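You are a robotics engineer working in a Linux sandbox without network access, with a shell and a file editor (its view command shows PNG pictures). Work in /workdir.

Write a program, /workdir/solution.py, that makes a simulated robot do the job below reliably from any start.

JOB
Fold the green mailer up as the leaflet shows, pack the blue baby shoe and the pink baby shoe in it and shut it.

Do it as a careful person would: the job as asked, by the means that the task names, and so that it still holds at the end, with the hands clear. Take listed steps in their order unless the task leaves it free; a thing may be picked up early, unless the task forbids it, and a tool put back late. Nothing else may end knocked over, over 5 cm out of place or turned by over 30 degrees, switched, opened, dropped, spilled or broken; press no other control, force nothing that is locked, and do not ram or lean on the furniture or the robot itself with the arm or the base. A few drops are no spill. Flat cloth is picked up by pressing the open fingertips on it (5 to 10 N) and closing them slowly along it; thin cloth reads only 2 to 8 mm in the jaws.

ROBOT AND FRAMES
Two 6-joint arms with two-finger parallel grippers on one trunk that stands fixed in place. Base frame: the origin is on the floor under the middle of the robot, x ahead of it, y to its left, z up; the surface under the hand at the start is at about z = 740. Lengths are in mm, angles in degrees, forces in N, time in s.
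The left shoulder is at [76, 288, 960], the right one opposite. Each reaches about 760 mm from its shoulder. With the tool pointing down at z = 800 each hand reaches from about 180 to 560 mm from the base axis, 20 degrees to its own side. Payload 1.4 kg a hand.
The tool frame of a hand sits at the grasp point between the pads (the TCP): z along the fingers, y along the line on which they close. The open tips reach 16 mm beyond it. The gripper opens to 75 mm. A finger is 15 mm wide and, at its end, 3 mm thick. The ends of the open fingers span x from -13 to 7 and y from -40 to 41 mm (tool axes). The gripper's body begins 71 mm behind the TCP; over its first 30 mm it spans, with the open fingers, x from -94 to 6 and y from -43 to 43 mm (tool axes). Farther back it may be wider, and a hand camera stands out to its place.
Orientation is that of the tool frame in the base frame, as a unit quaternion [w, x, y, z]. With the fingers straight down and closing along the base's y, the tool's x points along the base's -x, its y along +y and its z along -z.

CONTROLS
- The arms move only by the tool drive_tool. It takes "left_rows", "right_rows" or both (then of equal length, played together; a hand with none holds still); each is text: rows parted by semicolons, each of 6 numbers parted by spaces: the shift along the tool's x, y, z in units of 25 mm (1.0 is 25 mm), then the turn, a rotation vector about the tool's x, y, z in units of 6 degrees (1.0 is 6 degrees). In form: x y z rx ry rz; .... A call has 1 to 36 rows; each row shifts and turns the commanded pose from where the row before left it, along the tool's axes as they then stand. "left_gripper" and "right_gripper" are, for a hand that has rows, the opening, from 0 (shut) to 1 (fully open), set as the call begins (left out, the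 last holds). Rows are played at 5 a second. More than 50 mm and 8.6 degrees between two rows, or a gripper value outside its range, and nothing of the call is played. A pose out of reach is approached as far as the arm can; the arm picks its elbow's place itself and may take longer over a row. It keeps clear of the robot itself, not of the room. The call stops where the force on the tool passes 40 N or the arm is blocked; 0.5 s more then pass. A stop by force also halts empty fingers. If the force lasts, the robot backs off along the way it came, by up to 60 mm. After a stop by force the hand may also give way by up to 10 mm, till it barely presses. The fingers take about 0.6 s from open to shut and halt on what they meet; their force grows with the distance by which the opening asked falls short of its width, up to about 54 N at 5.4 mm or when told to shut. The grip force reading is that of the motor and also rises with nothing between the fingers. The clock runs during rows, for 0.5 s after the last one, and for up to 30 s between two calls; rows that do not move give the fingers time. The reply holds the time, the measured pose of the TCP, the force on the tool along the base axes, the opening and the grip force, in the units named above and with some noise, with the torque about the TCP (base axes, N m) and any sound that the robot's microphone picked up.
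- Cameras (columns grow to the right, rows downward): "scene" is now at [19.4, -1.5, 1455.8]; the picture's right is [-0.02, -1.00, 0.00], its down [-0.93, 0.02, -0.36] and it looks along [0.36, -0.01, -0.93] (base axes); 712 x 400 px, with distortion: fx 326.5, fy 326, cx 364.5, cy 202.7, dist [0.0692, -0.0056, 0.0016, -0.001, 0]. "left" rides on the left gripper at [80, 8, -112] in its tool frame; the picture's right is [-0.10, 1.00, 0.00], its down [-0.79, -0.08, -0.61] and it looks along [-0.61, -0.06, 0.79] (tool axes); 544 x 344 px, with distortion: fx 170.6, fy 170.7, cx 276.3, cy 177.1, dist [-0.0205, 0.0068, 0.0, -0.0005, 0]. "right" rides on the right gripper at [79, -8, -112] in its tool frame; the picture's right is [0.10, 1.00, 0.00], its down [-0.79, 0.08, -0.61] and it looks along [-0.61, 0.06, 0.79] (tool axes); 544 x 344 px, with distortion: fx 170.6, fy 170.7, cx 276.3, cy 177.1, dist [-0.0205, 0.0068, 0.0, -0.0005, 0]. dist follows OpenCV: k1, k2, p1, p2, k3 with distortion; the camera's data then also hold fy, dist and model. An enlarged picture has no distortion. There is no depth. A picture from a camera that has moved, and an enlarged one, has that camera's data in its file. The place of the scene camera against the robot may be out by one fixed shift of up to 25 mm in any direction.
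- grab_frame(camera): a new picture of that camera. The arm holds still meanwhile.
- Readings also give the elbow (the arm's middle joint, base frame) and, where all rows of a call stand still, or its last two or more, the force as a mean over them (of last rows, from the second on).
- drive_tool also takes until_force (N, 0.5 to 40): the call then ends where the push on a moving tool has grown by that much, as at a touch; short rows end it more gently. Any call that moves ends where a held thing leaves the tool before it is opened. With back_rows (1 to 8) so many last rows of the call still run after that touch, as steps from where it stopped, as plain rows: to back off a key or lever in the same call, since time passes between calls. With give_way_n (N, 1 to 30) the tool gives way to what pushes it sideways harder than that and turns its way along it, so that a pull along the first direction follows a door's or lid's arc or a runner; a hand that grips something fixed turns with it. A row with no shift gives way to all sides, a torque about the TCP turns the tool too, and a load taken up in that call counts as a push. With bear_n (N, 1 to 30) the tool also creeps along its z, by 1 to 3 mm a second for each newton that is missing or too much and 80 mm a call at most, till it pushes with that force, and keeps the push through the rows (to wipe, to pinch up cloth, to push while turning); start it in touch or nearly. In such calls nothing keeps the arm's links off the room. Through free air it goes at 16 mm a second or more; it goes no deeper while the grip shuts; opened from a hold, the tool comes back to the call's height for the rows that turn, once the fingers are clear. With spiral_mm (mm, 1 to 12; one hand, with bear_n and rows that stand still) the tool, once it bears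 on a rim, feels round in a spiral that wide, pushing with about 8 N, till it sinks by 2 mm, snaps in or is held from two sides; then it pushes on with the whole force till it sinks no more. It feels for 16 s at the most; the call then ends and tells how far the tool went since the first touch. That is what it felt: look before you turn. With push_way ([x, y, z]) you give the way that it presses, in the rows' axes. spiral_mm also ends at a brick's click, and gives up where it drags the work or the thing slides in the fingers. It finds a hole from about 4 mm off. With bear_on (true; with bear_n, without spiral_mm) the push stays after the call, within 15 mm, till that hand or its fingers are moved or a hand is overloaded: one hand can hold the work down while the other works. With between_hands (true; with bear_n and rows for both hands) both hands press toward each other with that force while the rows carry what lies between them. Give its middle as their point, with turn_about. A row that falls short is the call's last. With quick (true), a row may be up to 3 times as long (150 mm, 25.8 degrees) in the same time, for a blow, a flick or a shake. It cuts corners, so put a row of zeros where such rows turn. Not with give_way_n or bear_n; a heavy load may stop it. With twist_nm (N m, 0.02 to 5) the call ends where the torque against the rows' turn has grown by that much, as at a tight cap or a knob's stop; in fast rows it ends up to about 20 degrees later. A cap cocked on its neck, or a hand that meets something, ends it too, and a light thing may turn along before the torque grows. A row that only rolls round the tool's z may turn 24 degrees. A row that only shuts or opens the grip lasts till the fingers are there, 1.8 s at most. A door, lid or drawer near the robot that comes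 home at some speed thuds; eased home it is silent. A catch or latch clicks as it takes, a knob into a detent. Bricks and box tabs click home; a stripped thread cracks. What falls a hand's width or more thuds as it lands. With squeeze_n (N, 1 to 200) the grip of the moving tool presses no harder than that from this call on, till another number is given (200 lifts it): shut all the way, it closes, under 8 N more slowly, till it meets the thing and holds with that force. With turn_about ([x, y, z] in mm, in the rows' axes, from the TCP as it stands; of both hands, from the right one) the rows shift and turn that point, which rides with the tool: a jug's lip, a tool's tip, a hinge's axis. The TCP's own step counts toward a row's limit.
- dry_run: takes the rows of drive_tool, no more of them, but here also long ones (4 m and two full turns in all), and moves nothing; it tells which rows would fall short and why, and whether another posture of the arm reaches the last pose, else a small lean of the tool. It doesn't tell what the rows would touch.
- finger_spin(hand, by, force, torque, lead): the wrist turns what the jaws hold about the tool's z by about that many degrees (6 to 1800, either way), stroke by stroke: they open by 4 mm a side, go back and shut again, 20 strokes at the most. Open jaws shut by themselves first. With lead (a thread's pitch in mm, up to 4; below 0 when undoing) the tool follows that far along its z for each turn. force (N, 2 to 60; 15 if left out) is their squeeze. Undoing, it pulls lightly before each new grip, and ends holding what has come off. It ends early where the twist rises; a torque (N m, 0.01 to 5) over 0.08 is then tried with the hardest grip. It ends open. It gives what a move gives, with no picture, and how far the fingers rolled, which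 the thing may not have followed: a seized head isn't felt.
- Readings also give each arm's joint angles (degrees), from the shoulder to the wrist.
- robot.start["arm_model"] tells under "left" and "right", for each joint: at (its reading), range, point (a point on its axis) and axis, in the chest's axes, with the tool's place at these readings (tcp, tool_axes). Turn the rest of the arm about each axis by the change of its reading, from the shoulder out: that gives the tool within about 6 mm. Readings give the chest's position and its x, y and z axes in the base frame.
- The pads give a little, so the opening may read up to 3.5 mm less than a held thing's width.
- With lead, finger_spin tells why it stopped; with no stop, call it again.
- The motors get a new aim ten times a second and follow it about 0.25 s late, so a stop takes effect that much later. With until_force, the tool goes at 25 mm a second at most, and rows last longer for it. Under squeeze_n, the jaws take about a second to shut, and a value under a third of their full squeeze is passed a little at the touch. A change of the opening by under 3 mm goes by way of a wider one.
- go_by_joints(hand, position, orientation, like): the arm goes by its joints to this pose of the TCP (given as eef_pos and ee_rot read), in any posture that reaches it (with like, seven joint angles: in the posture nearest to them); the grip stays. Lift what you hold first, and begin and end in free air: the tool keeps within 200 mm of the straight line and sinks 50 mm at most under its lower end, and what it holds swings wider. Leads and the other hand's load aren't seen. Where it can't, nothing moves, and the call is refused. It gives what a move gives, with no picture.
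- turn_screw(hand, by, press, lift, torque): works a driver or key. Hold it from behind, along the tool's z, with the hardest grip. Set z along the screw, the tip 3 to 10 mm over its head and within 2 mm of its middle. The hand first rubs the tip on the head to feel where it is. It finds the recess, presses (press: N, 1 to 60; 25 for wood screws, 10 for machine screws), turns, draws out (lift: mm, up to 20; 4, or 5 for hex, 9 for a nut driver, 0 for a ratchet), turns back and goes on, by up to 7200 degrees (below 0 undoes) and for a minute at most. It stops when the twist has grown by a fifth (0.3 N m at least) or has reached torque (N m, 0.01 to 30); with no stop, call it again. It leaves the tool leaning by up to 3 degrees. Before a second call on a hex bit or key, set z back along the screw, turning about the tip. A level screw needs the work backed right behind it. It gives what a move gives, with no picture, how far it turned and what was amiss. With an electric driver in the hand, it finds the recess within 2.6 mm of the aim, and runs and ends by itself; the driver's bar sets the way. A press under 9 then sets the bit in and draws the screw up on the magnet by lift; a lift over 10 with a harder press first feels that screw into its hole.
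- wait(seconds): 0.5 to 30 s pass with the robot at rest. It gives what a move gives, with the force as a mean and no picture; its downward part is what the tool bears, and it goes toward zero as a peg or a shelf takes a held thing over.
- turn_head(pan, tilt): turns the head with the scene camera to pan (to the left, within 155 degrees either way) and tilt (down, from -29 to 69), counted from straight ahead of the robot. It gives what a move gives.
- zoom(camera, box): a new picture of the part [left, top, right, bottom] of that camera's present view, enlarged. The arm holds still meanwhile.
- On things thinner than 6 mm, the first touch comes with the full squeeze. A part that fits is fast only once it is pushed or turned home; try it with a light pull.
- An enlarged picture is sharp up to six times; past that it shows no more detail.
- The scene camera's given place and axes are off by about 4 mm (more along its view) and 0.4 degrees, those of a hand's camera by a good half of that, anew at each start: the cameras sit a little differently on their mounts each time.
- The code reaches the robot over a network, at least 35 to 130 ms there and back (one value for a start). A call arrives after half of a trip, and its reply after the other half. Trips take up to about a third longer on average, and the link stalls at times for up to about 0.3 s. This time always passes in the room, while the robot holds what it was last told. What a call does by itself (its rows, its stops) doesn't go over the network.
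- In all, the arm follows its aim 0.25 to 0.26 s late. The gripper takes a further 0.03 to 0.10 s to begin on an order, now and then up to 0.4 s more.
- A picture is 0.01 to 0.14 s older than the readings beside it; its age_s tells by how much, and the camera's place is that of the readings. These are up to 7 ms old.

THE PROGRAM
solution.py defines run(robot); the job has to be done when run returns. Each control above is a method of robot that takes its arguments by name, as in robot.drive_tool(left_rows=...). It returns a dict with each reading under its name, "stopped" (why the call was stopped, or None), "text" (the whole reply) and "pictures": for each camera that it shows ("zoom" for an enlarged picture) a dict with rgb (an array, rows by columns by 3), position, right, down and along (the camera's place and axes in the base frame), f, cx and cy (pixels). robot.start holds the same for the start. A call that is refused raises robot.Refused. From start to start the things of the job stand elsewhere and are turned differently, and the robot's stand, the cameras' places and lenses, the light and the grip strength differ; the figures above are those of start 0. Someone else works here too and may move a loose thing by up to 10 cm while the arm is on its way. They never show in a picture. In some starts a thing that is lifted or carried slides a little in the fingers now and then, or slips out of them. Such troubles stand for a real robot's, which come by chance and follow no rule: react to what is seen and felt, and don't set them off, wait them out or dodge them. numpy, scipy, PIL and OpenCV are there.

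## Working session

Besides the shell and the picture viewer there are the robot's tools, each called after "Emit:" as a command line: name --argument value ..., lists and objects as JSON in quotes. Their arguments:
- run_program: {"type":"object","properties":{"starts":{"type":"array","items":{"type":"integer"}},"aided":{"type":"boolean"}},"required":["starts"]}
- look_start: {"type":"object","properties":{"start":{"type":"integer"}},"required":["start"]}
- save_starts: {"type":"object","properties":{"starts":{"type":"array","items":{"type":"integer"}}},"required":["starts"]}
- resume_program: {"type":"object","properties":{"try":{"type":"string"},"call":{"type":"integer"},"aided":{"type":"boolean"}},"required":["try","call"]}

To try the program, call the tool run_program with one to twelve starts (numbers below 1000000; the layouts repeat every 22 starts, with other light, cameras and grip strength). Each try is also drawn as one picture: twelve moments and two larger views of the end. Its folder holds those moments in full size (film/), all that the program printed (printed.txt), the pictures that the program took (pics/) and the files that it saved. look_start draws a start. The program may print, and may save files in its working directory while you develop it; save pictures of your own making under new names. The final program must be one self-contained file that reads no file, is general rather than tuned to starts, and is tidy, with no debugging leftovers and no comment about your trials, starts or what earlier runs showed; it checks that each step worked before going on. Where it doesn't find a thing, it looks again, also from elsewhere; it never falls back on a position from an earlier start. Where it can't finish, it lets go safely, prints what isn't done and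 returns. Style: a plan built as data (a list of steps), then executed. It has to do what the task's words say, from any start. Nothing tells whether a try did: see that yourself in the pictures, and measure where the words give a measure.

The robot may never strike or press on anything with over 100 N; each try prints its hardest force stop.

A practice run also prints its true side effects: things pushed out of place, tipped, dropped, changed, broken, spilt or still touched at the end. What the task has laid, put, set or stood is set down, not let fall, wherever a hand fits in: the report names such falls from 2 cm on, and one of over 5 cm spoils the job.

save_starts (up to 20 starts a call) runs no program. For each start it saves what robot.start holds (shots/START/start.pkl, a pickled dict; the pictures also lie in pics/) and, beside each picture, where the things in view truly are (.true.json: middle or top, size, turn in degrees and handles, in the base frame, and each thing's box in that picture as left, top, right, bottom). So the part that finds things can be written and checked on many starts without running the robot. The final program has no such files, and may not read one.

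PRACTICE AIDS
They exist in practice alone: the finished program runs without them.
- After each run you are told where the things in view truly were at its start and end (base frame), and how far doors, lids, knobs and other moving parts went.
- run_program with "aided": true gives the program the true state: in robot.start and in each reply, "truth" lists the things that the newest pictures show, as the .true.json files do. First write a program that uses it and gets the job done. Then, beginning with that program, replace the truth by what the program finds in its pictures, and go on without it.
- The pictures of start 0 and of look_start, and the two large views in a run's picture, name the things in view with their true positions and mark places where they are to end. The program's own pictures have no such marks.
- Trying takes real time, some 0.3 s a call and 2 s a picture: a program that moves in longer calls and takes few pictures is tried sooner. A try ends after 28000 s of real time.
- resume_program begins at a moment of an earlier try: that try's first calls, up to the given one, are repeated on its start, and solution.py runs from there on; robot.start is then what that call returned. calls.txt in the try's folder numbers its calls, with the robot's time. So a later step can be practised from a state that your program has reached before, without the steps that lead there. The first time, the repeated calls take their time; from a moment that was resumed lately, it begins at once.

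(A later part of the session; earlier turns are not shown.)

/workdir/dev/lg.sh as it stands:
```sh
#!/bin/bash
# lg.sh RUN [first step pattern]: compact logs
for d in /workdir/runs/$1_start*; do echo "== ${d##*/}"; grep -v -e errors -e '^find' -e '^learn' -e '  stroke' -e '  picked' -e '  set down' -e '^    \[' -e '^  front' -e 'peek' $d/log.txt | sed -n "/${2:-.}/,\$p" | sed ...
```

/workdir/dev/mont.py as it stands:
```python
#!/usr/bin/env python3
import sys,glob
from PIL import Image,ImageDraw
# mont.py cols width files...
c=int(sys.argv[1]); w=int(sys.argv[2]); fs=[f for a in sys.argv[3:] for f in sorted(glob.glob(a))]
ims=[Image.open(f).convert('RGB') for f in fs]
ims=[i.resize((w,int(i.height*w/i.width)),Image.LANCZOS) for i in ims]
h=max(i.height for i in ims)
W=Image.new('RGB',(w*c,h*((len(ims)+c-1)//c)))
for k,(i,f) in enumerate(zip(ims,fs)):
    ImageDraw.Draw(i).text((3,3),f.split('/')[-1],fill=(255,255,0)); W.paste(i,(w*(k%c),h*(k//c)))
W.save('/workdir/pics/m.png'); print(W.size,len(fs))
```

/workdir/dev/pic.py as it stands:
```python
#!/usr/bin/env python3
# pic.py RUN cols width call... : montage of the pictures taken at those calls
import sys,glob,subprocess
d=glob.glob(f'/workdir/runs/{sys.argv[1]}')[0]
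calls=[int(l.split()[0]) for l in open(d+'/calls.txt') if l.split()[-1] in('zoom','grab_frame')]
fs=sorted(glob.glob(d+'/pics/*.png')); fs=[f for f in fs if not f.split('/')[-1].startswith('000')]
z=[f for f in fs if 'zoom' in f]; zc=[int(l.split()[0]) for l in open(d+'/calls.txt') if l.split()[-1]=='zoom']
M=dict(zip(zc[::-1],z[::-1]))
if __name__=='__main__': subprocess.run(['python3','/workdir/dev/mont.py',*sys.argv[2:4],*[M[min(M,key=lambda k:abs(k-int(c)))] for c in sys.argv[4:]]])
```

Emit:
run_program --starts '[3,9,14,17,2,5,8,13]' --aided true

```text
start 3: the program ran to its end; ended at 919 s after 393 calls; force stops 0; side effects: none; picture: runs/080_start3/film.png
truly, at the start (base frame, mm): green mailer middle [488.0, -71.0, 741.0], turned 53.0 degrees; blue baby shoe middle [442.0, 264.0, 768.0], turned -112.0 degrees; green mailer inside top [484.0, -68.0, 743.0], turned 53.0 degrees; pink baby shoe middle [348.0, -352.0, 768.0], turned -164.0 degrees; green mailer lid middle [328.0, 49.0, 741.0], turned to -0.0 degrees (shut 90.0, open 0.0); green mailer tuck flap middle [252.0, 106.0, 741.0], turned to -0.0 degrees (shut 90.0, open 0.0); green mailer right lid wing middle [390.0, 133.0, 741.0], turned to 0.0 degrees (shut 90.0, open 0.0); green mailer back wall middle [407.0, -10.0, 741.0], turned to -0.0 degrees (shut 90.0, open 0.0); green mailer left lid wing middle [265.0, -35.0, 741.0], turned to 0.0 degrees (shut 90.0, open 0.0); green mailer right back ear middle [476.0, 80.0, 741.0], turned to 0.0 degrees (shut 90.0, open 0.0); green mailer left back ear middle [340.0, -102.0, 741.0], turned to 0.0 degrees (shut 90.0, open 0.0); green mailer left wall top middle [389.0, -203.0, 741.0], turned to 0.0 degrees (shut 90.0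, open 0.0); green mailer left inner wall middle [365.0, -234.0, 741.0], turned to 0.0 degrees (shut 90.0, open 0.0); green mailer left outer wall middle [413.0, -171.0, 741.0], turned to 0.0 degrees (shut 90.0, open 0.0); green mailer right outer wall middle [562.0, 30.0, 741.0], turned to 0.0 degrees (shut 90.0, open 0.0); green mailer left front ear middle [499.0, -221.0, 741.0], turned to -0.0 degrees (shut 90.0, open 0.0)
truly, at the end (base frame, mm): green mailer middle [396.0, 18.0, 742.0], turned -89.0 degrees; blue baby shoe middle [470.0, 368.0, 768.0], turned -179.0 degrees; green mailer inside top [400.0, 18.0, 743.0], turned -89.0 degrees; pink baby shoe middle [351.0, -380.0, 768.0], turned -179.0 degrees; yellow duster middle [405.0, -650.0, 757.0]; green mailer left inner wall middle [393.0, 221.0, 751.0], turned to 14.8 degrees (shut 90.0, open 0.0); green mailer left wall top middle [393.0, 183.0, 742.0], turned to 0.9 degrees (shut 90.0, open 0.0); green mailer right inner wall middle [399.0, -185.0, 752.0], turned to 14.8 degrees (shut 90.0, open 0.0); green mailer left outer wall middle [394.0, 143.0, 741.0], turned to 0.0 degrees (shut 90.0, open 0.0); green mailer left front ear middle [354.0, 101.0, 781.0], turned to 92.4 degrees (shut 90.0, open 0.0); green mailer left lid wing middle [490.0, 122.0, 874.0], turned to 20.1 degrees (shut 90.0, open 0.0); green mailer right wall top middle [399.0, -147.0, 742.0], turned to 1.2 degrees (shut 90.0, open 0.0); green mailer left back ear middle [442.0, 109.0, 784.0], turned to 78.8 degrees (shut 90.0, open 0.0); green mailer right outer wall middle [398.0, -107.0, 742.0], turned to -0.0 degrees (shut 90.0, open 0.0); green mailer right front ear middle [356.0, -67.0, 781.0], turned to 91.9 degrees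 (shut 90.0, open 0.0); green mailer right lid wing middle [503.0, -85.0, 871.0], turned to 0.2 degrees (shut 90.0, open 0.0)
truly, parts that move: green mailer lid turns from 90 (shut) to 0 (open) degrees: -0 at the start, -0 to 10.5 on the way, 0.3 at the end; green mailer tuck flap turns from 90 (shut) to 0 (open) degrees: -0 at the start, -0 to 0.2 on the way, 0.1 at the end; green mailer right lid wing turns from 90 (shut) to 0 (open) degrees: 0 at the start, 0 to 0.3 on the way, 0.2 at the end; green mailer back wall turns from 90 (shut) to 0 (open) degrees: -0 at the start, -0.1 to 145.7 on the way, 72.4 at the end; green mailer left lid wing turns from 90 (shut) to 0 (open) degrees: 0 at the start, 0 to 42.1 on the way, 20.1 at the end; green mailer right back ear turns from 90 (shut) to 0 (open) degrees: 0 at the start, -21.8 to 124.9 on the way, 71.9 at the end; green mailer left back ear turns from 90 (shut) to 0 (open) degrees: 0 at the start, -21.8 to 138.7 on the way, 78.8 at the end; green mailer left wall top turns from 90 (shut) to 0 (open) degrees: 0 at the start, -0.1 to 12.1 on the way, 0.9 at the end
Trouble in the step 'lift the edge of the front flap': it measures front 1 degrees.
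Trouble in the step 'stand the back wall upright': it measures back 72 degrees.
Trouble in the step 'stand the back wall upright': it measures back 72 degrees.
gave up at 13

start 9: the program ran to its end; ended at 847 s after 374 calls; force stops 0; side effects: none; picture: runs/080_start9/film.png
truly, at the start (base frame, mm): green mailer middle [436.0, 136.0, 741.0], turned -122.0 degrees; blue baby shoe middle [297.0, 466.0, 768.0], turned -146.0 degrees; green mailer inside top [440.0, 134.0, 743.0], turned -122.0 degrees; pink baby shoe middle [372.0, -291.0, 768.0], turned 63.0 degrees; yellow duster middle [305.0, -550.0, 757.0]; green mailer front wall middle [351.0, 189.0, 741.0], turned to 0.0 degrees (shut 90.0, open 0.0); green mailer left front ear middle [412.0, 285.0, 741.0], turned to -0.0 degrees (shut 90.0, open 0.0); green mailer right front ear middle [292.0, 91.0, 741.0], turned to -0.0 degrees (shut 90.0, open 0.0); green mailer left outer wall middle [502.0, 243.0, 741.0], turned to 0.0 degrees (shut 90.0, open 0.0); green mailer left wall top middle [523.0, 277.0, 741.0], turned to 0.0 degrees (shut 90.0, open 0.0); green mailer right outer wall middle [371.0, 30.0, 741.0], turned to 0.0 degrees (shut 90.0, open 0.0); green mailer left inner wall middle [543.0, 310.0, 741.0], turned to 0.0 degrees (shut 90.0, open 0.0); green mailer right wall top middle [350.0, -4.0, 741.0], turned to 0.0 degrees (shut 90.0, open 0.0); green mailer back wall middle [522.0, 84.0, 741.0], turned to -0.0 degrees (shut 90.0, open 0.0); leaflet middle [636.0, -323.0, 873.0], turned -71.0 degrees; green mailer left back ear middle [581.0, 181.0, 741.0], turned to 0.0 degrees (shut 90.0, open 0.0)
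truly, at the end (base frame, mm): green mailer middle [384.0, 94.0, 742.0], turned -92.0 degrees; blue baby shoe middle [297.0, 466.0, 768.0], turned -146.0 degrees; green mailer inside top [388.0, 93.0, 743.0], turned -92.0 degrees; pink baby shoe middle [378.0, -309.0, 768.0], turned -2.0 degrees; yellow duster middle [305.0, -550.0, 757.0]; green mailer left inner wall middle [391.0, 296.0, 750.0], turned to 13.0 degrees (shut 90.0, open 0.0); green mailer left wall top middle [390.0, 258.0, 742.0], turned to 1.0 degrees (shut 90.0, open 0.0); green mailer left front ear middle [347.0, 179.0, 780.0], turned to 90.9 degrees (shut 90.0, open 0.0); green mailer left outer wall middle [388.0, 218.0, 741.0], turned to -0.0 degrees (shut 90.0, open 0.0); green mailer left lid wing middle [493.0, 193.0, 871.0], turned to 19.6 degrees (shut 90.0, open 0.0); green mailer left back ear middle [437.0, 178.0, 785.0], turned to 86.7 degrees (shut 90.0, open 0.0); green mailer right inner wall middle [377.0, -109.0, 753.0], turned to 17.4 degrees (shut 90.0, open 0.0); green mailer front wall middle [316.0, 96.0, 777.0], turned to 82.7 degrees (shut 90.0, open 0.0); leaflet middle [654.0, -313.0, 873.0], turned -75.0 degrees; green mailer lid middle [498.0, 90.0, 867.0], turned to 0.6 degrees (shut 90.0, open 0.0); green mailer tuck flap middle [533.0, 89.0, 956.0], turned to 0.0 degrees (shut 90.0, open 0.0)
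truly, parts that move: green mailer front wall turns from 90 (shut) to 0 (open) degrees: 0 at the start, 0 to 146.8 on the way, 82.7 at the end; green mailer left front ear turns from 90 (shut) to 0 (open) degrees: -0 at the start, -24.3 to 152.8 on the way, 90.9 at the end; green mailer right front ear turns from 90 (shut) to 0 (open) degrees: -0 at the start, -24.3 to 0.5 on the way, -10.4 at the end; green mailer left outer wall turns from 90 (shut) to 0 (open) degrees: 0 at the start, -0.1 to 1.7 on the way, -0 at the end; green mailer left wall top turns from 90 (shut) to 0 (open) degrees: 0 at the start, -0.8 to 13.6 on the way, 1 at the end; green mailer right outer wall turns from 90 (shut) to 0 (open) degrees: 0 at the start, -0.3 to 0.1 on the way, -0 at the end; green mailer left inner wall turns from 90 (shut) to 0 (open) degrees: 0 at the start, 0 to 36.9 on the way, 13 at the end; green mailer right wall top turns from 90 (shut) to 0 (open) degrees: 0 at the start, -0.1 to 14.3 on the way, 1 at the end
Trouble in the step 'lift the edge of the right inner flap': it measures right inner 2 degrees.
Trouble in the step 'lift the edge of the front flap': it measures front 3 degrees.
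Trouble in the step 'fold the back wall up': the left hand cannot reach [461. 261. 883.].
Trouble in the step 'stand the back wall upright': it measures back 68 degrees.
Trouble in the step 'stand the back wall upright': it measures back 69 degrees.
gave up at 12

start 14: the program ran to its end; ended at 1139 s after 517 calls; force stops 0; side effects: shoe mailer left dust is still touched; picture: runs/080_start14/film.png
truly, at the start (base frame, mm): green mailer middle [502.0, -160.0, 741.0], turned 19.0 degrees; blue baby shoe middle [343.0, 278.0, 768.0], turned -44.0 degrees; green mailer inside top [500.0, -156.0, 743.0], turned 19.0 degrees; pink baby shoe middle [305.0, -538.0, 768.0], turned -23.0 degrees; yellow duster middle [355.0, -700.0, 757.0]; green mailer left lid wing middle [337.0, -6.0, 741.0], turned to 0.0 degrees (shut 90.0, open 0.0); green mailer left back ear middle [362.0, -104.0, 741.0], turned to 0.0 degrees (shut 90.0, open 0.0); green mailer lid middle [436.0, 28.0, 741.0], turned to -0.0 degrees (shut 90.0, open 0.0); green mailer tuck flap middle [405.0, 118.0, 741.0], turned to -0.0 degrees (shut 90.0, open 0.0); green mailer back wall middle [469.0, -65.0, 741.0], turned to -0.0 degrees (shut 90.0, open 0.0); green mailer left wall top middle [346.0, -214.0, 741.0], turned to 0.0 degrees (shut 90.0, open 0.0); green mailer left inner wall middle [309.0, -227.0, 741.0], turned to 0.0 degrees (shut 90.0, open 0.0); green mailer left outer wall middle [384.0, -201.0, 741.0], turned to 0.0 degrees (shut 90.0, open 0.0); green mailer right lid wing middle [535.0, 63.0, 741.0], turned to 0.0 degrees (shut 90.0, open 0.0); green mailer right back ear middle [577.0, -29.0, 741.0], turned to 0.0 degrees (shut 90.0, open 0.0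); green mailer left front ear middle [427.0, -291.0, 741.0], turned to -0.0 degrees (shut 90.0, open 0.0)
truly, at the end (base frame, mm): green mailer middle [268.0, -144.0, 741.0], turned -20.0 degrees; blue baby shoe middle [205.0, 54.0, 768.0], turned -65.0 degrees; green mailer inside top [269.0, -140.0, 743.0], turned -20.0 degrees; pink baby shoe middle [305.0, -538.0, 768.0], turned -23.0 degrees; green mailer front wall middle [245.0, -205.0, 778.0], turned to 88.5 degrees (shut 90.0, open 0.0); green mailer right front ear middle [335.0, -207.0, 777.0], turned to 89.6 degrees (shut 90.0, open 0.0); green mailer tuck flap middle [273.0, -129.0, 965.0], turned to 0.3 degrees (shut 90.0, open 0.0); green mailer right wall top middle [347.0, -174.0, 815.0], turned to 80.8 degrees (shut 90.0, open 0.0); yellow duster middle [355.0, -700.0, 757.0]; green mailer right lid wing middle [381.0, -139.0, 875.0], turned to -0.7 degrees (shut 90.0, open 0.0); green mailer right inner wall middle [344.0, -172.0, 780.0], turned to 98.6 degrees (shut 90.0, open 0.0); green mailer right outer wall middle [351.0, -175.0, 778.0], turned to 89.7 degrees (shut 90.0, open 0.0); green mailer lid middle [283.0, -103.0, 874.0], turned to 16.2 degrees (shut 90.0, open 0.0); green mailer left front ear middle [175.0, -148.0, 777.0], turned to 89.7 degrees (shut 90.0, open 0.0); green mailer right back ear middle [359.0, -141.0, 776.0], turned to 89.6 degrees (shut 90.0, open 0.0); green mailer left wall top middle [188.0, -115.0, 815.0], turned to 83.9 degrees (shut 90.0, open 0.0)
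truly, parts that move: green mailer left lid wing turns from 90 (shut) to 0 (open) degrees: 0 at the start, -7.3 to 39.2 on the way, 0.2 at the end; green mailer left back ear turns from 90 (shut) to 0 (open) degrees: 0 at the start, -21.7 to 147.2 on the way, 89.6 at the end; green mailer lid turns from 90 (shut) to 0 (open) degrees: -0 at the start, -5 to 16.8 on the way, 16.2 at the end; green mailer tuck flap turns from 90 (shut) to 0 (open) degrees: -0 at the start, -0.1 to 0.3 on the way, 0.3 at the end; green mailer back wall turns from 90 (shut) to 0 (open) degrees: -0 at the start, -0.1 to 145.6 on the way, 91 at the end; green mailer left wall top turns from 90 (shut) to 0 (open) degrees: 0 at the start, -0.4 to 84 on the way, 83.9 at the end; green mailer left inner wall turns from 90 (shut) to 0 (open) degrees: 0 at the start, 0 to 137.4 on the way, 95.5 at the end; green mailer left outer wall turns from 90 (shut) to 0 (open) degrees: 0 at the start, -0.1 to 90.4 on the way, 89.7 at the end
Trouble in the step 'lift the edge of the front flap': it measures front 10 degrees.
Trouble in the step 'pack the blue shoe': the blue shoe does not show in the box.
Trouble in the step 'pack the blue shoe': the left hand cannot reach [ 261. -103.  847.].
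gave up at 15

start 17: the program ran to its end; ended at 840 s after 353 calls; force stops 0; side effects: none; picture: runs/080_start17/film.png
truly, at the start (base frame, mm): green mailer middle [486.0, 44.0, 741.0], turned 129.0 degrees; blue baby shoe middle [528.0, 386.0, 768.0], turned -147.0 degrees; green mailer inside top [483.0, 41.0, 743.0], turned 129.0 degrees; pink baby shoe middle [592.0, -239.0, 768.0], turned 32.0 degrees; yellow duster middle [455.0, -500.0, 757.0]; green mailer tuck flap middle [257.0, -141.0, 741.0], turned to -0.0 degrees (shut 90.0, open 0.0); green mailer left lid wing middle [397.0, -163.0, 741.0], turned to 0.0 degrees (shut 90.0, open 0.0); green mailer right inner wall middle [358.0, 203.0, 741.0], turned to 0.0 degrees (shut 90.0, open 0.0); green mailer right wall top middle [383.0, 172.0, 741.0], turned to 0.0 degrees (shut 90.0, open 0.0); green mailer lid middle [331.0, -82.0, 741.0], turned to -0.0 degrees (shut 90.0, open 0.0); green mailer left back ear middle [481.0, -107.0, 741.0], turned to 0.0 degrees (shut 90.0, open 0.0); green mailer right outer wall middle [408.0, 141.0, 741.0], turned to 0.0 degrees (shut 90.0, open 0.0)
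truly, at the end (base frame, mm): green mailer middle [402.0, 13.0, 742.0], turned -91.0 degrees; blue baby shoe middle [478.0, 382.0, 768.0], turned 180.0 degrees; green mailer inside top [406.0, 13.0, 743.0], turned -91.0 degrees; pink baby shoe middle [481.0, -342.0, 768.0], turned 0.0 degrees; yellow duster middle [455.0, -500.0, 757.0]; green mailer left inner wall middle [406.0, 216.0, 750.0], turned to 13.5 degrees (shut 90.0, open 0.0); green mailer right inner wall middle [397.0, -190.0, 751.0], turned to 13.9 degrees (shut 90.0, open 0.0); green mailer left wall top middle [405.0, 177.0, 742.0], turned to 0.3 degrees (shut 90.0, open 0.0); green mailer left front ear middle [362.0, 99.0, 781.0], turned to 88.3 degrees (shut 90.0, open 0.0); green mailer left outer wall middle [404.0, 138.0, 742.0], turned to -0.0 degrees (shut 90.0, open 0.0); green mailer right wall top middle [398.0, -152.0, 742.0], turned to 1.1 degrees (shut 90.0, open 0.0); green mailer right front ear middle [324.0, -99.0, 775.0], turned to -9.6 degrees (shut 90.0, open 0.0); green mailer left lid wing middle [506.0, 113.0, 872.0], turned to 20.5 degrees (shut 90.0, open 0.0); green mailer left back ear middle [453.0, 98.0, 785.0], turned to 86.8 degrees (shut 90.0, open 0.0); green mailer right outer wall middle [399.0, -112.0, 741.0], turned to 0.0 degrees (shut 90.0, open 0.0)
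truly, parts that move: green mailer tuck flap turns from 90 (shut) to 0 (open) degrees: -0 at the start, -0 to 0.2 on the way, 0.1 at the end; green mailer left lid wing turns from 90 (shut) to 0 (open) degrees: 0 at the start, 0 to 42.4 on the way, 20.5 at the end; green mailer right inner wall turns from 90 (shut) to 0 (open) degrees: 0 at the start, 0 to 38.4 on the way, 13.9 at the end; green mailer right wall top turns from 90 (shut) to 0 (open) degrees: 0 at the start, -0.1 to 12.9 on the way, 1.1 at the end; green mailer lid turns from 90 (shut) to 0 (open) degrees: -0 at the start, -0 to 10.2 on the way, 0.5 at the end; green mailer left back ear turns from 90 (shut) to 0 (open) degrees: 0 at the start, -18.2 to 146.1 on the way, 86.8 at the end; green mailer right outer wall turns from 90 (shut) to 0 (open) degrees: 0 at the start, -0.1 to 0.1 on the way, 0 at the end; green mailer right front ear turns from 90 (shut) to 0 (open) degrees: -0 at the start, -23.2 to 0.3 on the way, -9.6 at the end
Trouble in the step 'lift the edge of the front flap': a move was cut short (left hand out of reach, approached as far as the arm can: row 1 (row 1: the arm would meet the other arm; short by 8.0 mm and 0.0 degrees)).
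Trouble in the step 'fold the right back ear in': it measures right back ear 21 degrees.
Trouble in the step 'fold the right back ear in': it measures right back ear 21 degrees.
gave up at 12

start 2: the program ran to its end; ended at 467 s after 271 calls; force stops 0; side effects: none; picture: runs/080_start2/film.png
truly, at the start (base frame, mm): green mailer middle [507.0, 203.0, 741.0], turned 171.0 degrees; blue baby shoe middle [492.0, 495.0, 768.0], turned 13.0 degrees; green mailer inside top [506.0, 199.0, 743.0], turned 171.0 degrees; pink baby shoe middle [348.0, -257.0, 768.0], turned -145.0 degrees; yellow duster middle [405.0, -500.0, 757.0]; green mailer tuck flap middle [460.0, -88.0, 741.0], turned to -0.0 degrees (shut 90.0, open 0.0); green mailer right front ear middle [410.0, 319.0, 741.0], turned to -0.0 degrees (shut 90.0, open 0.0); green mailer right inner wall middle [305.0, 235.0, 741.0], turned to 0.0 degrees (shut 90.0, open 0.0)
truly, at the end (base frame, mm): green mailer middle [388.0, 8.0, 741.0], turned -91.0 degrees; blue baby shoe middle [427.0, 464.0, 768.0], turned -1.0 degrees; green mailer inside top [392.0, 8.0, 743.0], turned -91.0 degrees; pink baby shoe middle [491.0, -351.0, 768.0], turned 179.0 degrees; yellow duster middle [405.0, -500.0, 757.0]; green mailer left inner wall middle [391.0, 211.0, 749.0], turned to 11.9 degrees (shut 90.0, open 0.0); green mailer right inner wall middle [385.0, -195.0, 752.0], turned to 16.4 degrees (shut 90.0, open 0.0); green mailer left wall top middle [390.0, 173.0, 742.0], turned to -0.1 degrees (shut 90.0, open 0.0); green mailer right wall top middle [386.0, -157.0, 742.0], turned to -0.1 degrees (shut 90.0, open 0.0); green mailer left front ear middle [290.0, 123.0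, 742.0], turned to 0.1 degrees (shut 90.0, open 0.0); green mailer left outer wall middle [390.0, 133.0, 742.0], turned to 0.0 degrees (shut 90.0, open 0.0); green mailer right front ear middle [287.0, -104.0, 742.0], turned to 0.2 degrees (shut 90.0, open 0.0); green mailer right outer wall middle [387.0, -117.0, 742.0], turned to 0.0 degrees (shut 90.0, open 0.0); green mailer left back ear middle [489.0, 121.0, 742.0], turned to 0.3 degrees (shut 90.0, open 0.0)
truly, parts that move: green mailer tuck flap turns from 90 (shut) to 0 (open) degrees: -0 at the start, -0 to 0.2 on the way, 0.1 at the end; green mailer right front ear turns from 90 (shut) to 0 (open) degrees: -0 at the start, -0 to 0.3 on the way, 0.2 at the end; green mailer right inner wall turns from 90 (shut) to 0 (open) degrees: 0 at the start, 0 to 42.3 on the way, 16.4 at the end; green mailer right wall top turns from 90 (shut) to 0 (open) degrees: 0 at the start, -0.1 to 11.7 on the way, -0.1 at the end; green mailer right outer wall turns from 90 (shut) to 0 (open) degrees: 0 at the start, 0 to 0.3 on the way, 0 at the end; green mailer front wall turns from 90 (shut) to 0 (open) degrees: 0 at the start, 0 to 1.2 on the way, 0.6 at the end; green mailer right back ear turns from 90 (shut) to 0 (open) degrees: 0 at the start, 0 to 0.3 on the way, 0.3 at the end; green mailer right lid wing turns from 90 (shut) to 0 (open) degrees: 0 at the start, 0 to 0.2 on the way, 0.2 at the end
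Trouble in the step 'lift the edge of the front flap': it measures front 2 degrees.
Trouble in the step 'lift the edge of the front flap': it measures front 2 degrees.
gave up at 7

start 5: the program ran to its end; ended at 842 s after 362 calls; force stops 0; side effects: none; picture: runs/080_start5/film.png
truly, at the start (base frame, mm): green mailer middle [385.0, 57.0, 741.0], turned -5.0 degrees; blue baby shoe middle [322.0, 467.0, 768.0], turned -162.0 degrees; green mailer inside top [385.0, 61.0, 743.0], turned -5.0 degrees; pink baby shoe middle [368.0, -302.0, 768.0], turned -19.0 degrees; green mailer left front ear middle [263.0, -32.0, 741.0], turned to -0.0 degrees (shut 90.0, open 0.0); green mailer left lid wing middle [298.0, 265.0, 741.0], turned to 0.0 degrees (shut 90.0, open 0.0); green mailer left back ear middle [280.0, 166.0, 741.0], turned to 0.0 degrees (shut 90.0, open 0.0); green mailer lid middle [402.0, 256.0, 741.0], turned to -0.0 degrees (shut 90.0, open 0.0); green mailer front wall middle [376.0, -42.0, 741.0], turned to 0.0 degrees (shut 90.0, open 0.0); green mailer back wall middle [393.0, 158.0, 741.0], turned to -0.0 degrees (shut 90.0, open 0.0); green mailer left outer wall middle [260.0, 68.0, 741.0], turned to -0.0 degrees (shut 90.0, open 0.0); green mailer left wall top middle [220.0, 71.0, 741.0], turned to 0.0 degrees (shut 90.0, open 0.0); green mailer tuck flap middle [410.0, 351.0, 741.0], turned to -0.0 degrees (shut 90.0, open 0.0); green mailer left inner wall middle [181.0, 75.0, 741.0], turned to 0.0 degrees (shut 90.0, open 0.0); green mailer right lid wing middle [506.0, 248.0, 741.0], turned to 0.0 degrees (shut 90.0, open 0.0); green mailer right back ear middle [507.0, 146.0, 741.0], turned to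 0.0 degrees (shut 90.0, open 0.0)
truly, at the end (base frame, mm): green mailer middle [373.0, 70.0, 742.0], turned -91.0 degrees; blue baby shoe middle [322.0, 467.0, 768.0], turned -162.0 degrees; green mailer inside top [377.0, 70.0, 743.0], turned -91.0 degrees; pink baby shoe middle [364.0, -325.0, 768.0], turned -2.0 degrees; yellow duster middle [305.0, -550.0, 757.0]; green mailer left inner wall middle [375.0, 272.0, 752.0], turned to 16.0 degrees (shut 90.0, open 0.0); green mailer left wall top middle [375.0, 235.0, 742.0], turned to 1.0 degrees (shut 90.0, open 0.0); green mailer left front ear middle [334.0, 154.0, 780.0], turned to 92.6 degrees (shut 90.0, open 0.0); green mailer left lid wing middle [467.0, 172.0, 874.0], turned to 18.7 degrees (shut 90.0, open 0.0); green mailer left outer wall middle [374.0, 195.0, 741.0], turned to -0.0 degrees (shut 90.0, open 0.0); green mailer left back ear middle [422.0, 155.0, 784.0], turned to 89.2 degrees (shut 90.0, open 0.0); leaflet middle [615.0, -377.0, 873.0], turned -101.0 degrees; green mailer right inner wall middle [370.0, -131.0, 756.0], turned to 21.9 degrees (shut 90.0, open 0.0); green mailer front wall middle [304.0, 71.0, 777.0], turned to 83.0 degrees (shut 90.0, open 0.0); green mailer tuck flap middle [495.0, 69.0, 964.0], turned to 0.1 degrees (shut 90.0, open 0.0); green mailer lid middle [474.0, 69.0, 871.0], turned to 7.0 degrees (shut 90.0, open 0.0)
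truly, parts that move: green mailer left front ear turns from 90 (shut) to 0 (open) degrees: -0 at the start, -24.4 to 155.4 on the way, 92.6 at the end; green mailer left lid wing turns from 90 (shut) to 0 (open) degrees: 0 at the start, 0 to 38.2 on the way, 18.7 at the end; green mailer left back ear turns from 90 (shut) to 0 (open) degrees: 0 at the start, -20.2 to 150 on the way, 89.2 at the end; green mailer lid turns from 90 (shut) to 0 (open) degrees: -0 at the start, -0 to 23.3 on the way, 7 at the end; green mailer front wall turns from 90 (shut) to 0 (open) degrees: 0 at the start, 0 to 146.9 on the way, 83 at the end; green mailer back wall turns from 90 (shut) to 0 (open) degrees: -0 at the start, -0 to 145 on the way, 70.6 at the end; green mailer left outer wall turns from 90 (shut) to 0 (open) degrees: -0 at the start, -0.1 to 1.4 on the way, -0 at the end; green mailer left wall top turns from 90 (shut) to 0 (open) degrees: 0 at the start, -0.1 to 11.7 on the way, 1 at the end
Trouble in the step 'lift the edge of the right inner flap': it measures right inner 2 degrees.
Trouble in the step 'lift the edge of the front flap': it measures front 6 degrees.
Trouble in the step 'fold the right back ear in': it measures right back ear 69 degrees.
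Trouble in the step 'stand the back wall upright': it measures back 71 degrees.
gave up at 12

start 8: the program ran to its end; ended at 719 s after 302 calls; force stops 0; side effects: none; picture: runs/080_start8/film.png
truly, at the start (base frame, mm): green mailer middle [413.0, 105.0, 741.0], turned -52.0 degrees; blue baby shoe middle [447.0, 395.0, 768.0], turned 67.0 degrees; green mailer inside top [416.0, 108.0, 743.0], turned -52.0 degrees; pink baby shoe middle [416.0, -344.0, 768.0], turned -26.0 degrees; yellow duster middle [305.0, -550.0, 757.0]; leaflet middle [633.0, -352.0, 873.0], turned -82.0 degrees; green mailer left inner wall middle [286.0, 265.0, 741.0], turned to 0.0 degrees (shut 90.0, open 0.0); green mailer left wall top middle [310.0, 235.0, 741.0], turned to 0.0 degrees (shut 90.0, open 0.0); green mailer left lid wing middle [504.0, 311.0, 741.0], turned to 0.0 degrees (shut 90.0, open 0.0); green mailer left back ear middle [420.0, 256.0, 741.0], turned to 0.0 degrees (shut 90.0, open 0.0); green mailer left outer wall middle [335.0, 203.0, 741.0], turned to 0.0 degrees (shut 90.0, open 0.0)
truly, at the end (base frame, mm): green mailer middle [376.0, 88.0, 742.0], turned -90.0 degrees; blue baby shoe middle [452.0, 439.0, 768.0], turned 0.0 degrees; green mailer inside top [380.0, 88.0, 743.0], turned -90.0 degrees; pink baby shoe middle [416.0, -344.0, 768.0], turned -26.0 degrees; yellow duster middle [305.0, -550.0, 757.0]; green mailer left inner wall middle [376.0, 291.0, 751.0], turned to 14.9 degrees (shut 90.0, open 0.0); green mailer left front ear middle [305.0, 202.0, 776.0], turned to -11.1 degrees (shut 90.0, open 0.0); green mailer left wall top middle [376.0, 253.0, 742.0], turned to -0.2 degrees (shut 90.0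, open 0.0); green mailer left lid wing middle [450.0, 192.0, 874.0], turned to 18.1 degrees (shut 90.0, open 0.0); green mailer left outer wall middle [376.0, 213.0, 742.0], turned to 0.0 degrees (shut 90.0, open 0.0); green mailer left back ear middle [442.0, 201.0, 777.0], turned to 14.6 degrees (shut 90.0, open 0.0); green mailer tuck flap middle [457.0, 89.0, 969.0], turned to 0.0 degrees (shut 90.0, open 0.0); green mailer front wall middle [310.0, 88.0, 778.0], turned to 87.1 degrees (shut 90.0, open 0.0); leaflet middle [633.0, -352.0, 873.0], turned -82.0 degrees; green mailer lid middle [458.0, 89.0, 874.0], turned to 16.7 degrees (shut 90.0, open 0.0); green mailer right inner wall middle [376.0, -114.0, 751.0], turned to 14.4 degrees (shut 90.0, open 0.0)
truly, parts that move: green mailer left inner wall turns from 90 (shut) to 0 (open) degrees: 0 at the start, 0 to 40.1 on the way, 14.9 at the end; green mailer left wall top turns from 90 (shut) to 0 (open) degrees: 0 at the start, -0.2 to 12.4 on the way, -0.2 at the end; green mailer left lid wing turns from 90 (shut) to 0 (open) degrees: 0 at the start, 0 to 39.5 on the way, 18.1 at the end; green mailer left back ear turns from 90 (shut) to 0 (open) degrees: 0 at the start, -18.5 to 31.9 on the way, 14.6 at the end; green mailer left outer wall turns from 90 (shut) to 0 (open) degrees: 0 at the start, 0 to 0.2 on the way, 0 at the end; green mailer left front ear turns from 90 (shut) to 0 (open) degrees: -0 at the start, -25.4 to -0 on the way, -11.1 at the end; green mailer back wall turns from 90 (shut) to 0 (open) degrees: -0 at the start, -0 to 144.4 on the way, 74.4 at the end; green mailer lid turns from 90 (shut) to 0 (open) degrees: -0 at the start, -0 to 39.6 on the way, 16.7 at the end
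Trouble in the step 'lift the edge of the front flap': it measures front 3 degrees.
Trouble in the step 'fold the left back ear in': it measures left back ear 21 degrees.
Trouble in the step 'fold the left back ear in': it measures left back ear 18 degrees.
gave up at 11

start 13: the program ran to its end; ended at 701 s after 315 calls; force stops 0; side effects: none; picture: runs/080_start13/film.png
truly, at the start (base frame, mm): green mailer middle [426.0, 120.0, 741.0], turned -76.0 degrees; blue baby shoe middle [558.0, 469.0, 768.0], turned -179.0 degrees; green mailer inside top [430.0, 121.0, 743.0], turned -76.0 degrees; pink baby shoe middle [538.0, -248.0, 768.0], turned 1.0 degrees; green mailer left front ear middle [302.0, 206.0, 741.0], turned to -0.0 degrees (shut 90.0, open 0.0); green mailer left outer wall middle [396.0, 241.0, 741.0], turned to 0.0 degrees (shut 90.0, open 0.0); green mailer left wall top middle [386.0, 280.0, 741.0], turned to 0.0 degrees (shut 90.0, open 0.0); green mailer left inner wall middle [376.0, 318.0, 741.0], turned to 0.0 degrees (shut 90.0, open 0.0); yellow duster middle [455.0, -500.0, 757.0]; green mailer front wall middle [328.0, 96.0, 741.0], turned to 0.0 degrees (shut 90.0, open 0.0); green mailer left back ear middle [495.0, 254.0, 741.0], turned to 0.0 degrees (shut 90.0, open 0.0); green mailer back wall middle [523.0, 144.0, 741.0], turned to -0.0 degrees (shut 90.0, open 0.0); green mailer right front ear middle [357.0, -15.0, 741.0], turned to -0.0 degrees (shut 90.0, open 0.0); green mailer right outer wall middle [456.0, -2.0, 741.0], turned to 0.0 degrees (shut 90.0, open 0.0); green mailer left lid wing middle [594.0, 269.0, 741.0], turned to 0.0 degrees (shut 90.0, open 0.0); green mailer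 right back ear middle [549.0, 33.0, 741.0], turned to 0.0 degrees (shut 90.0, open 0.0)
truly, at the end (base frame, mm): green mailer middle [407.0, 40.0, 742.0], turned -93.0 degrees; blue baby shoe middle [467.0, 429.0, 768.0], turned 178.0 degrees; green mailer inside top [411.0, 40.0, 743.0], turned -93.0 degrees; pink baby shoe middle [469.0, -325.0, 768.0], turned -1.0 degrees; yellow duster middle [455.0, -500.0, 757.0]; green mailer left inner wall middle [416.0, 243.0, 752.0], turned to 17.4 degrees (shut 90.0, open 0.0); green mailer left front ear middle [340.0, 156.0, 776.0], turned to -13.1 degrees (shut 90.0, open 0.0); green mailer left wall top middle [415.0, 205.0, 742.0], turned to -0.1 degrees (shut 90.0, open 0.0); green mailer right inner wall middle [398.0, -162.0, 751.0], turned to 13.7 degrees (shut 90.0, open 0.0); green mailer left outer wall middle [413.0, 165.0, 742.0], turned to 0.0 degrees (shut 90.0, open 0.0); green mailer right wall top middle [400.0, -124.0, 742.0], turned to 1.3 degrees (shut 90.0, open 0.0); green mailer left back ear middle [479.0, 136.0, 785.0], turned to 61.0 degrees (shut 90.0, open 0.0); green mailer right front ear middle [330.0, -70.0, 776.0], turned to -13.1 degrees (shut 90.0, open 0.0); green mailer left lid wing middle [557.0, 136.0, 851.0], turned to 20.9 degrees (shut 90.0, open 0.0); green mailer right outer wall middle [402.0, -85.0, 742.0], turned to -0.0 degrees (shut 90.0, open 0.0)
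truly, parts that move: green mailer left front ear turns from 90 (shut) to 0 (open) degrees: -0 at the start, -28.7 to 0.1 on the way, -13.1 at the end; green mailer left outer wall turns from 90 (shut) to 0 (open) degrees: 0 at the start, -0.1 to 0 on the way, 0 at the end; green mailer left wall top turns from 90 (shut) to 0 (open) degrees: 0 at the start, -0.1 to 13 on the way, -0.1 at the end; green mailer left inner wall turns from 90 (shut) to 0 (open) degrees: 0 at the start, -0.1 to 43.3 on the way, 17.4 at the end; green mailer front wall turns from 90 (shut) to 0 (open) degrees: 0 at the start, -0.1 to 148.7 on the way, 87.9 at the end; green mailer left back ear turns from 90 (shut) to 0 (open) degrees: 0 at the start, -23.1 to 121.9 on the way, 61 at the end; green mailer back wall turns from 90 (shut) to 0 (open) degrees: -0 at the start, -0.1 to 146.2 on the way, 49.5 at the end; green mailer right front ear turns from 90 (shut) to 0 (open) degrees: -0 at the start, -28.7 to 0.4 on the way, -13.1 at the end
Trouble in the step 'lift the edge of the left inner flap': it measures left inner 4 degrees.
Trouble in the step 'fold the left back ear in': it measures left back ear 64 degrees.
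Trouble in the step 'fold the left back ear in': it measures left back ear 61 degrees.
gave up at 11
```

```bash
cd /workdir; dev/lg.sh 080 'slide mailer\|slide the' 150 | sed -E 's/ d\([^)]*\)//; s/[0-9]+,-?[0-9]+,-?[0-9]+ //' | head -230
```

```text
== 080_start13
slide mailer to that place [100 177s] 386,31,-89
pry right inner f [125 214s] Rinn=15/14
 FAILED pry left inner flap :: it measures left inner 4 degrees [] [149 254s] Linn=4/3
pry left inner fl [180 304s] Linn=18/18
pry left wing fla [206 348s] Lwin=16/16
pry front flap [231 392s] fro=26/29
lift back wall [249 430s] bac=29/28
fold back wall up [265 483s] bac=85/86 RBear=-10/-10 LBear=-11/0 Lwin=21/21
fold front wall up [272 525s] fro=87/88 RFear=-9/-13 LFear=-11/-13
 FAILED fold left back ear in :: it measures left back ear 64 degrees [] [278 562s] fro=89/88 bac=50/49 RBear=-10/-5 LBear=64/
stand back wall upright [298 624s] bac=73/73 LBear=64/64
 FAILED fold left back ear in :: it measures left back ear 61 degrees [] [304 661s] bac=50/49
== 080_start14
slide mailer to that place [111 202s] 381,7,-90
pry right inner f [135 238s] Rinn=12/13
pry left inner fl [159 278s] Linn=13/14
pry left wing fla [182 318s] Lwin=15/15
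 FAILED pry front flap :: it measures front 10 degrees [] [206 361s] fro=10/10
pry front flap [237 416s] fro=34/34
lift back wall [256 454s] bac=31/31
fold back wall up [272 510s] bac=86/85 RBear=-10/-9 LBear=-10/0 Lwin=20/19
fold front wall up [279 550s] fro=87/88 RFear=-9/-12 LFear=-11/-12
fold left back ear in [285 587s] bac=62/62 LBear=85/0
stand back wall upright [290 612s] bac=86/85
fold left front ear in [296 647s] fro=82/81 LFear=88/-12 LBear=88/0
fold right back ear in [310 700s] fro=85/81 bac=61/62 lid=3/-0 RFear=-14/-12 RBear=88/-8 LFear=88/93 LBear=88/85
stand back wall upright [323 737s] bac=86/86 RBear=88/85
fold right front ear in [336 784s] fro=82/80 RFear=88/-12
stand front wall upright [349 826s] fro=87/88 RFear=88/92
fold right wall over ears [393 902s] lid=0/0 Rout=90/90 Rtop=90/79 Rinn=85/100
lay left wing back [408 943s] bac=83/84 Lwin=3/19
fold left wall over ears u [452 1021s] Lout=89/90 Ltop=90/79 Linn=90/100
 FAILED pack blue shoe :: blue shoe does not show in box [] [482 1087s] Rtop=90/76 Lwin=2/5
 FAILED pack blue shoe :: left hand cannot reach [ 261. -103. 847.] ['pack:1457', 'move:384', 'move_together:392', 'follow:407'] [501 1118s] 263,-135,
== 080_start17
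slide mailer to that place [130 238s] 404,18,269
pry right inner f [153 273s] Rinn=14/14
pry left inner fl [177 313s] Linn=14/14
pry left wing fla [202 355s] Lwin=17/17
 FAILED pry front flap :: (left hand out of reach: row 1 (row 1: arm would meet other arm; short by 8.0 mm and 0. ['withdraw:1060', 'travel:468', 'mov
lift back wall [254 449s] fro=29/29 bac=30/30 Lwin=25/17
fold back wall up [270 506s] bac=83/84 RBear=-5/-6 LBear=-5/0 Lwin=24/20
fold front wall up [277 548s] fro=87/87 RFear=-8/-10 LFear=-8/-10 Lwin=21/20
fold left back ear in [283 584s] bac=62/62 LBear=88/0 Lwin=25/20
stand back wall upright [288 609s] bac=84/84
fold left front ear in [294 645s] fro=82/80 LFear=88/-10 Lwin=21/20
 FAILED fold right back ear in :: it measures right back ear 21 degrees [] [308 698s] bac=70/69 RBear=21/-6 LFear=88/88 LBear=88
stand back wall upright [328 757s] bac=84/84 RBear=20/19
 FAILED fold right back ear in :: it measures right back ear 21 degrees [] [342 804s] bac=70/69
== 080_start2
slide mailer to that place [128 232s] 371,7,270
pry right inner f [153 269s] Rinn=15/16
pry left inner fl [177 308s] Linn=11/12
pry left wing fla [201 349s] Lwin=14/15
 FAILED pry front flap :: it measures front 2 degrees [] [228 396s] 370,9,270
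 FAILED pry front flap :: it measures front 2 degrees [] [260 451s] 371,11,270
== 080_start3
slide mailer to that place [126 228s] 398,15,-90
pry right inner f [149 264s] Rinn=13/15
pry left inner fl [172 302s] Linn=16/15
pry left wing fla [195 342s] Lwin=17/17
 FAILED pry front flap :: it measures front 1 degrees [] [220 385s] 396,17,-90
pry front flap [252 440s] fro=30/30
lift back wall [271 478s] bac=29/29
fold back wall up [287 533s] bac=85/85 RBear=-8/-9 LBear=-10/0 Lwin=20/20
fold front wall up [294 574s] fro=87/88 RFear=-9/-12 LFear=-11/-12
fold left back ear in [300 611s] bac=60/60 RBear=-8/-6 LBear=78/0 Lwin=24/20
stand back wall upright [305 636s] bac=86/85 Lwin=20/20
fold left front ear in [311 671s] fro=85/82 LFear=94/-12
fold right back ear in [324 723s] bac=49/48 RBear=73/-6 LFear=94/92 LBear=78/79 Lwin=25/20
stand back wall upright [336 755s] bac=72/73 RBear=73/72
fold right front ear in [349 800s] fro=79/81 RFear=88/-12
 FAILED stand back wall upright :: it measures back 72 degrees [] [362 837s] fro=85/81 RFear=88/92
 FAILED stand back wall upright :: it measures back 72 degrees [] [382 888s] 398,20,-90
== 080_start5
slide mailer to that place [99 184s] 371,71,-89
 FAILED pry right inner flap :: it measures right inner 2 degrees [] [124 223s] Rinn=2/4
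pry right inner f [154 274s] Rinn=21/23
pry left inner fl [178 316s] Linn=16/16
pry left wing fla [203 360s] Lwin=12/13
 FAILED pry front flap :: it measures front 6 degrees [] [227 406s] fro=6/4
pry front flap [258 462s] fro=34/34
lift back wall [277 502s] bac=31/31
fold back wall up [293 558s] bac=87/86 lid=7/-0 RBear=-9/-8 LBear=-9/0 Lwin=18/19
fold front wall up [300 600s] fro=87/87 RFear=-9/-11 LFear=-10/-11
fold left back ear in [306 638s] bac=72/71 LBear=91/0
stand back wall upright [311 664s] bac=88/87
fold left front ear in [317 700s] fro=85/81 LFear=91/-10
 FAILED fold right back ear in :: it measures right back ear 69 degrees [] [331 750s] bac=47/46 RBear=69/-8 LFear=91/93 LBear=91/8
 FAILED stand back wall upright :: it measures back 71 degrees [] [351 808s] bac=71/71 RBear=69/68
== 080_start8
slide mailer to that place [88 164s] 380,91,-89
pry right inner f [111 202s] Rinn=13/14
pry left inner fl [135 242s] Linn=14/15
pry left wing fla [160 287s] Lwin=14/15
 FAILED pry front flap :: it measures front 3 degrees [] [183 330s] fro=3/2
pry front flap [215 388s] fro=31/31
lift back wall [233 427s] bac=31/30
fold back wall up [248 482s] bac=89/88 lid=18/-0 RBear=-6/-7 LBear=-9/0 Lwin=18/19
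fold front wall up [255 524s] fro=87/87 bac=80/79 RFear=-8/-11 LFear=-9/-11
stand back wall upright [260 546s] bac=83/83
 FAILED fold left back ear in :: it measures left back ear 21 degrees [] [266 583s] bac=74/74 LBear=21/0
stand back wall upright [285 644s] bac=83/83 lid=17/17 LBear=20/17
 FAILED fold left back ear in :: it measures left back ear 18 degrees [] [291 681s] bac=75/74
== 080_start9
slide mailer to that place [89 156s] 361,76,-91
 FAILED pry right inner flap :: it measures right inner 2 degrees [] [114 193s] Rinn=2/3
pry right inner f [145 244s] Rinn=18/18
pry left inner fl [169 283s] Linn=11/13
pry left wing fla [193 324s] Lwin=11/12
 FAILED pry front flap :: it measures front 3 degrees [] [217 368s] fro=3/2
pry front flap [248 423s] fro=31/31
lift back wall [267 462s] bac=29/29
 FAILED fold back wall up :: left hand cannot reach [461. 261. 883.] ['fold_back:1253', 'move:384', 'move_together:392', 'follow:407'] [279 513s] 363,
fold front wall up [301 578s] fro=87/87 bac=86/85 RFear=-8/-11 RBear=-10/-10 LFear=-9/-11 LBear=-11/-10 Lwin=20/19
fold left back ear in [307 616s] bac=73/72 LBear=88/-10
stand back wall upright [312 640s] bac=87/86
fold left front ear in [318 675s] fro=82/81 LFear=91/-11
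fold right back ear in [332 728s] bac=44/44 RBear=72/-10 LFear=91/91 LBear=88/87
 FAILED stand back wall upright :: it measures back 68 degrees [] [344 763s] bac=68/68 RBear=72/69
 FAILED stand back wall upright :: it measures back 69 degrees [] [363 814s] 366,85,-91
```

```bash
cd /workdir
f(){ sed -E 's/q\[[^]]*\]//g' | tr -s ' ' | cut -c1-$1; }; for s in 17 8 9; do echo == $s; grep "turn_ear" runs/080_start$s/trace.txt | f 150 | tail -8 | sed -n '1,4p'; done; echo; grep " pry" runs/080_start2/trace.txt | tail -11 | sed -E 's/\| r.*//' | f 100;  python3 dev/pic.py 080_start17 2 480 294 308 >/dev/null; python3 dev/pic.py 080_start8 2 480 260 266; cp pics/m.png pics/a.png; python3 dev/pic.py 080_start14 2 480 452 482; python3 dev/mont.py 1 960 pics/a.png pics/m.png
```

```text
== 17
303 673.9 turn_ear | l [148.2 0.1 3.2] e[9.7 -3.4 -5.7] F[-0.6 2.2 23.7] w0 | r [148.3 109. 37.9] e[0.1 -6.2 1.6] F[-0.3 -1.4 1.3] w0 
304 680.2 turn_ear | l [148.2 0.1 3.2] e[9.6 -3.5 -5.7] F[-0.6 1.8 22.5] w0 | r [47.7 39.9 15. ] e[-3.9 3.6 7.4] F[1. -0.1 -1.9] w0 
305 690.8 turn_ear | l [148.2 0.1 3.2] e[9.5 -3.4 -5.7] F[0.2 2.3 23.4] w0 | r [47.7 39.9 15. ] e[-3.7 4.3 7.8] F[-0.5 -0.7 -1.4] w0 
306 695.9 turn_ear | l [148.2 0.1 3.2] e[9.5 -3.5 -5.7] F[0.6 1.9 23.9] w0 | r [185. 40. 70.] e[0.7 -0.5 -3.1] F[-0.3 0.2 -2.7] w0 
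== 8
261 558.4 turn_ear | l [145.8 111.9 37.9] e[1.1 -7. -2.7] F[1.1 1.6 0.3] w0 | r [149.3 -0.5 3.2] e[3.2 -4.8 -6.7] F[1.4 0.6 22.3] w0 
262 564.9 turn_ear | l [47.7 39.9 15. ] e[-2.3 1.4 1.3] F[0.6 0.5 -2. ] w0 | r [149.3 -0.5 3.2] e[3.1 -4.8 -6.7] F[0.8 -0. 21.6] w0 
263 575.5 turn_ear | l [47.7 39.9 15. ] e[-1.8 2. 1.7] F[0.6 0.4 -0.6] w0 | r [149.3 -0.5 3.2] e[3.1 -4.9 -6.7] F[1. 1.6 21.2] w0 
264 580.7 turn_ear | l [185. 40. 70.] e[0.7 0.7 -1.9] F[-0.7 0.9 -1. ] w0 | r [149.3 -0.5 3.2] e[3.1 -4.9 -6.7] F[1.5 -0.4 22. ] w0 
== 9
313 652.9 turn_ear | l [149.1 -96.6 37.9] e[-1.7 -3. 2. ] F[-0.6 -0.3 0.3] w0 | r [149.4 -0.7 3.2] e[7.6 -3.7 -8. ] F[1.4 0.3 24.9] w0 
314 658.5 turn_ear | l [47.7 -39.9 15. ] e[-3.6 0.6 0.8] F[0.2 -1. 1.9] w0 | r [149.4 -0.7 3.2] e[7.5 -3.7 -8. ] F[2.3 0.7 25. ] w0 
315 669.1 turn_ear | l [47.7 -39.9 15. ] e[-3.9 -0.1 0.8] F[-0.4 -0.9 0.8] w0 | r [149.4 -0.7 3.2] e[7.6 -3.8 -8. ] F[3.1 1. 25. ] w0 
316 673.6 turn_ear | l [185. -40. 70.] e[-3.6 5.2 -0.7] F[-0.4 0.1 -1.3] w0 | r [149.4 -0.7 3.2] e[7.5 -3.7 -8. ] F[2.4 1.1 24.1] w0 

248 432.3 pry>touch | l [60. -145. -5.6] e[-0.6 1.9 -0.2] F[1.3 -0.5 1.6] w60 
249 433.6 pry>touch | l [60. -145. -9.6] e[-0.3 1.4 1.3] F[0.2 -2.9 7.6] w60 
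250 435.0 pry | l [60. -142. -6.6] e[0.8 1. -0.8] F[0.2 -0.5 -0.7] w60 
251 436.2 pry | l [60. -141. -7.6] e[0.8 0.2 -0.9] F[1. -3.3 5.6] w60 
252 437.6 pry | l [60. -134. -7.6] e[0.4 -3.1 0.2] F[-1.8 -9.2 7.2] w60 
253 438.6 pry | l [60. -134. -7.6] e[0.1 -3. 1. ] F[-1.1 -9.6 2.2] w60 
254 440.1 pry | l [60. -134. -7.6] e[0.5 -2. 0.5] F[-4.2 -13.5 12.3] w60 
255 441.3 pry | l [60. -134. -7.6] e[0.4 -0.9 0.4] F[-1.8 -20.4 10.9] w61 
256 442.5 pry | l [60. -134. -7.6] e[0.5 -1.2 0.3] F[-2.6 -17.5 13.7] w61 
257 446.1 pry | l [60. -87.7 58.5] e[-1. 11.9 -4.7] F[1.6 -2. 0.2] w60 
258 447.7 pry | l [60. -97. 83.9] e[0.8 6.2 -3.1] F[0.6 0.6 -1.7] w60 
(960, 268) 2
(960, 268) 2
(960, 536) 2
```

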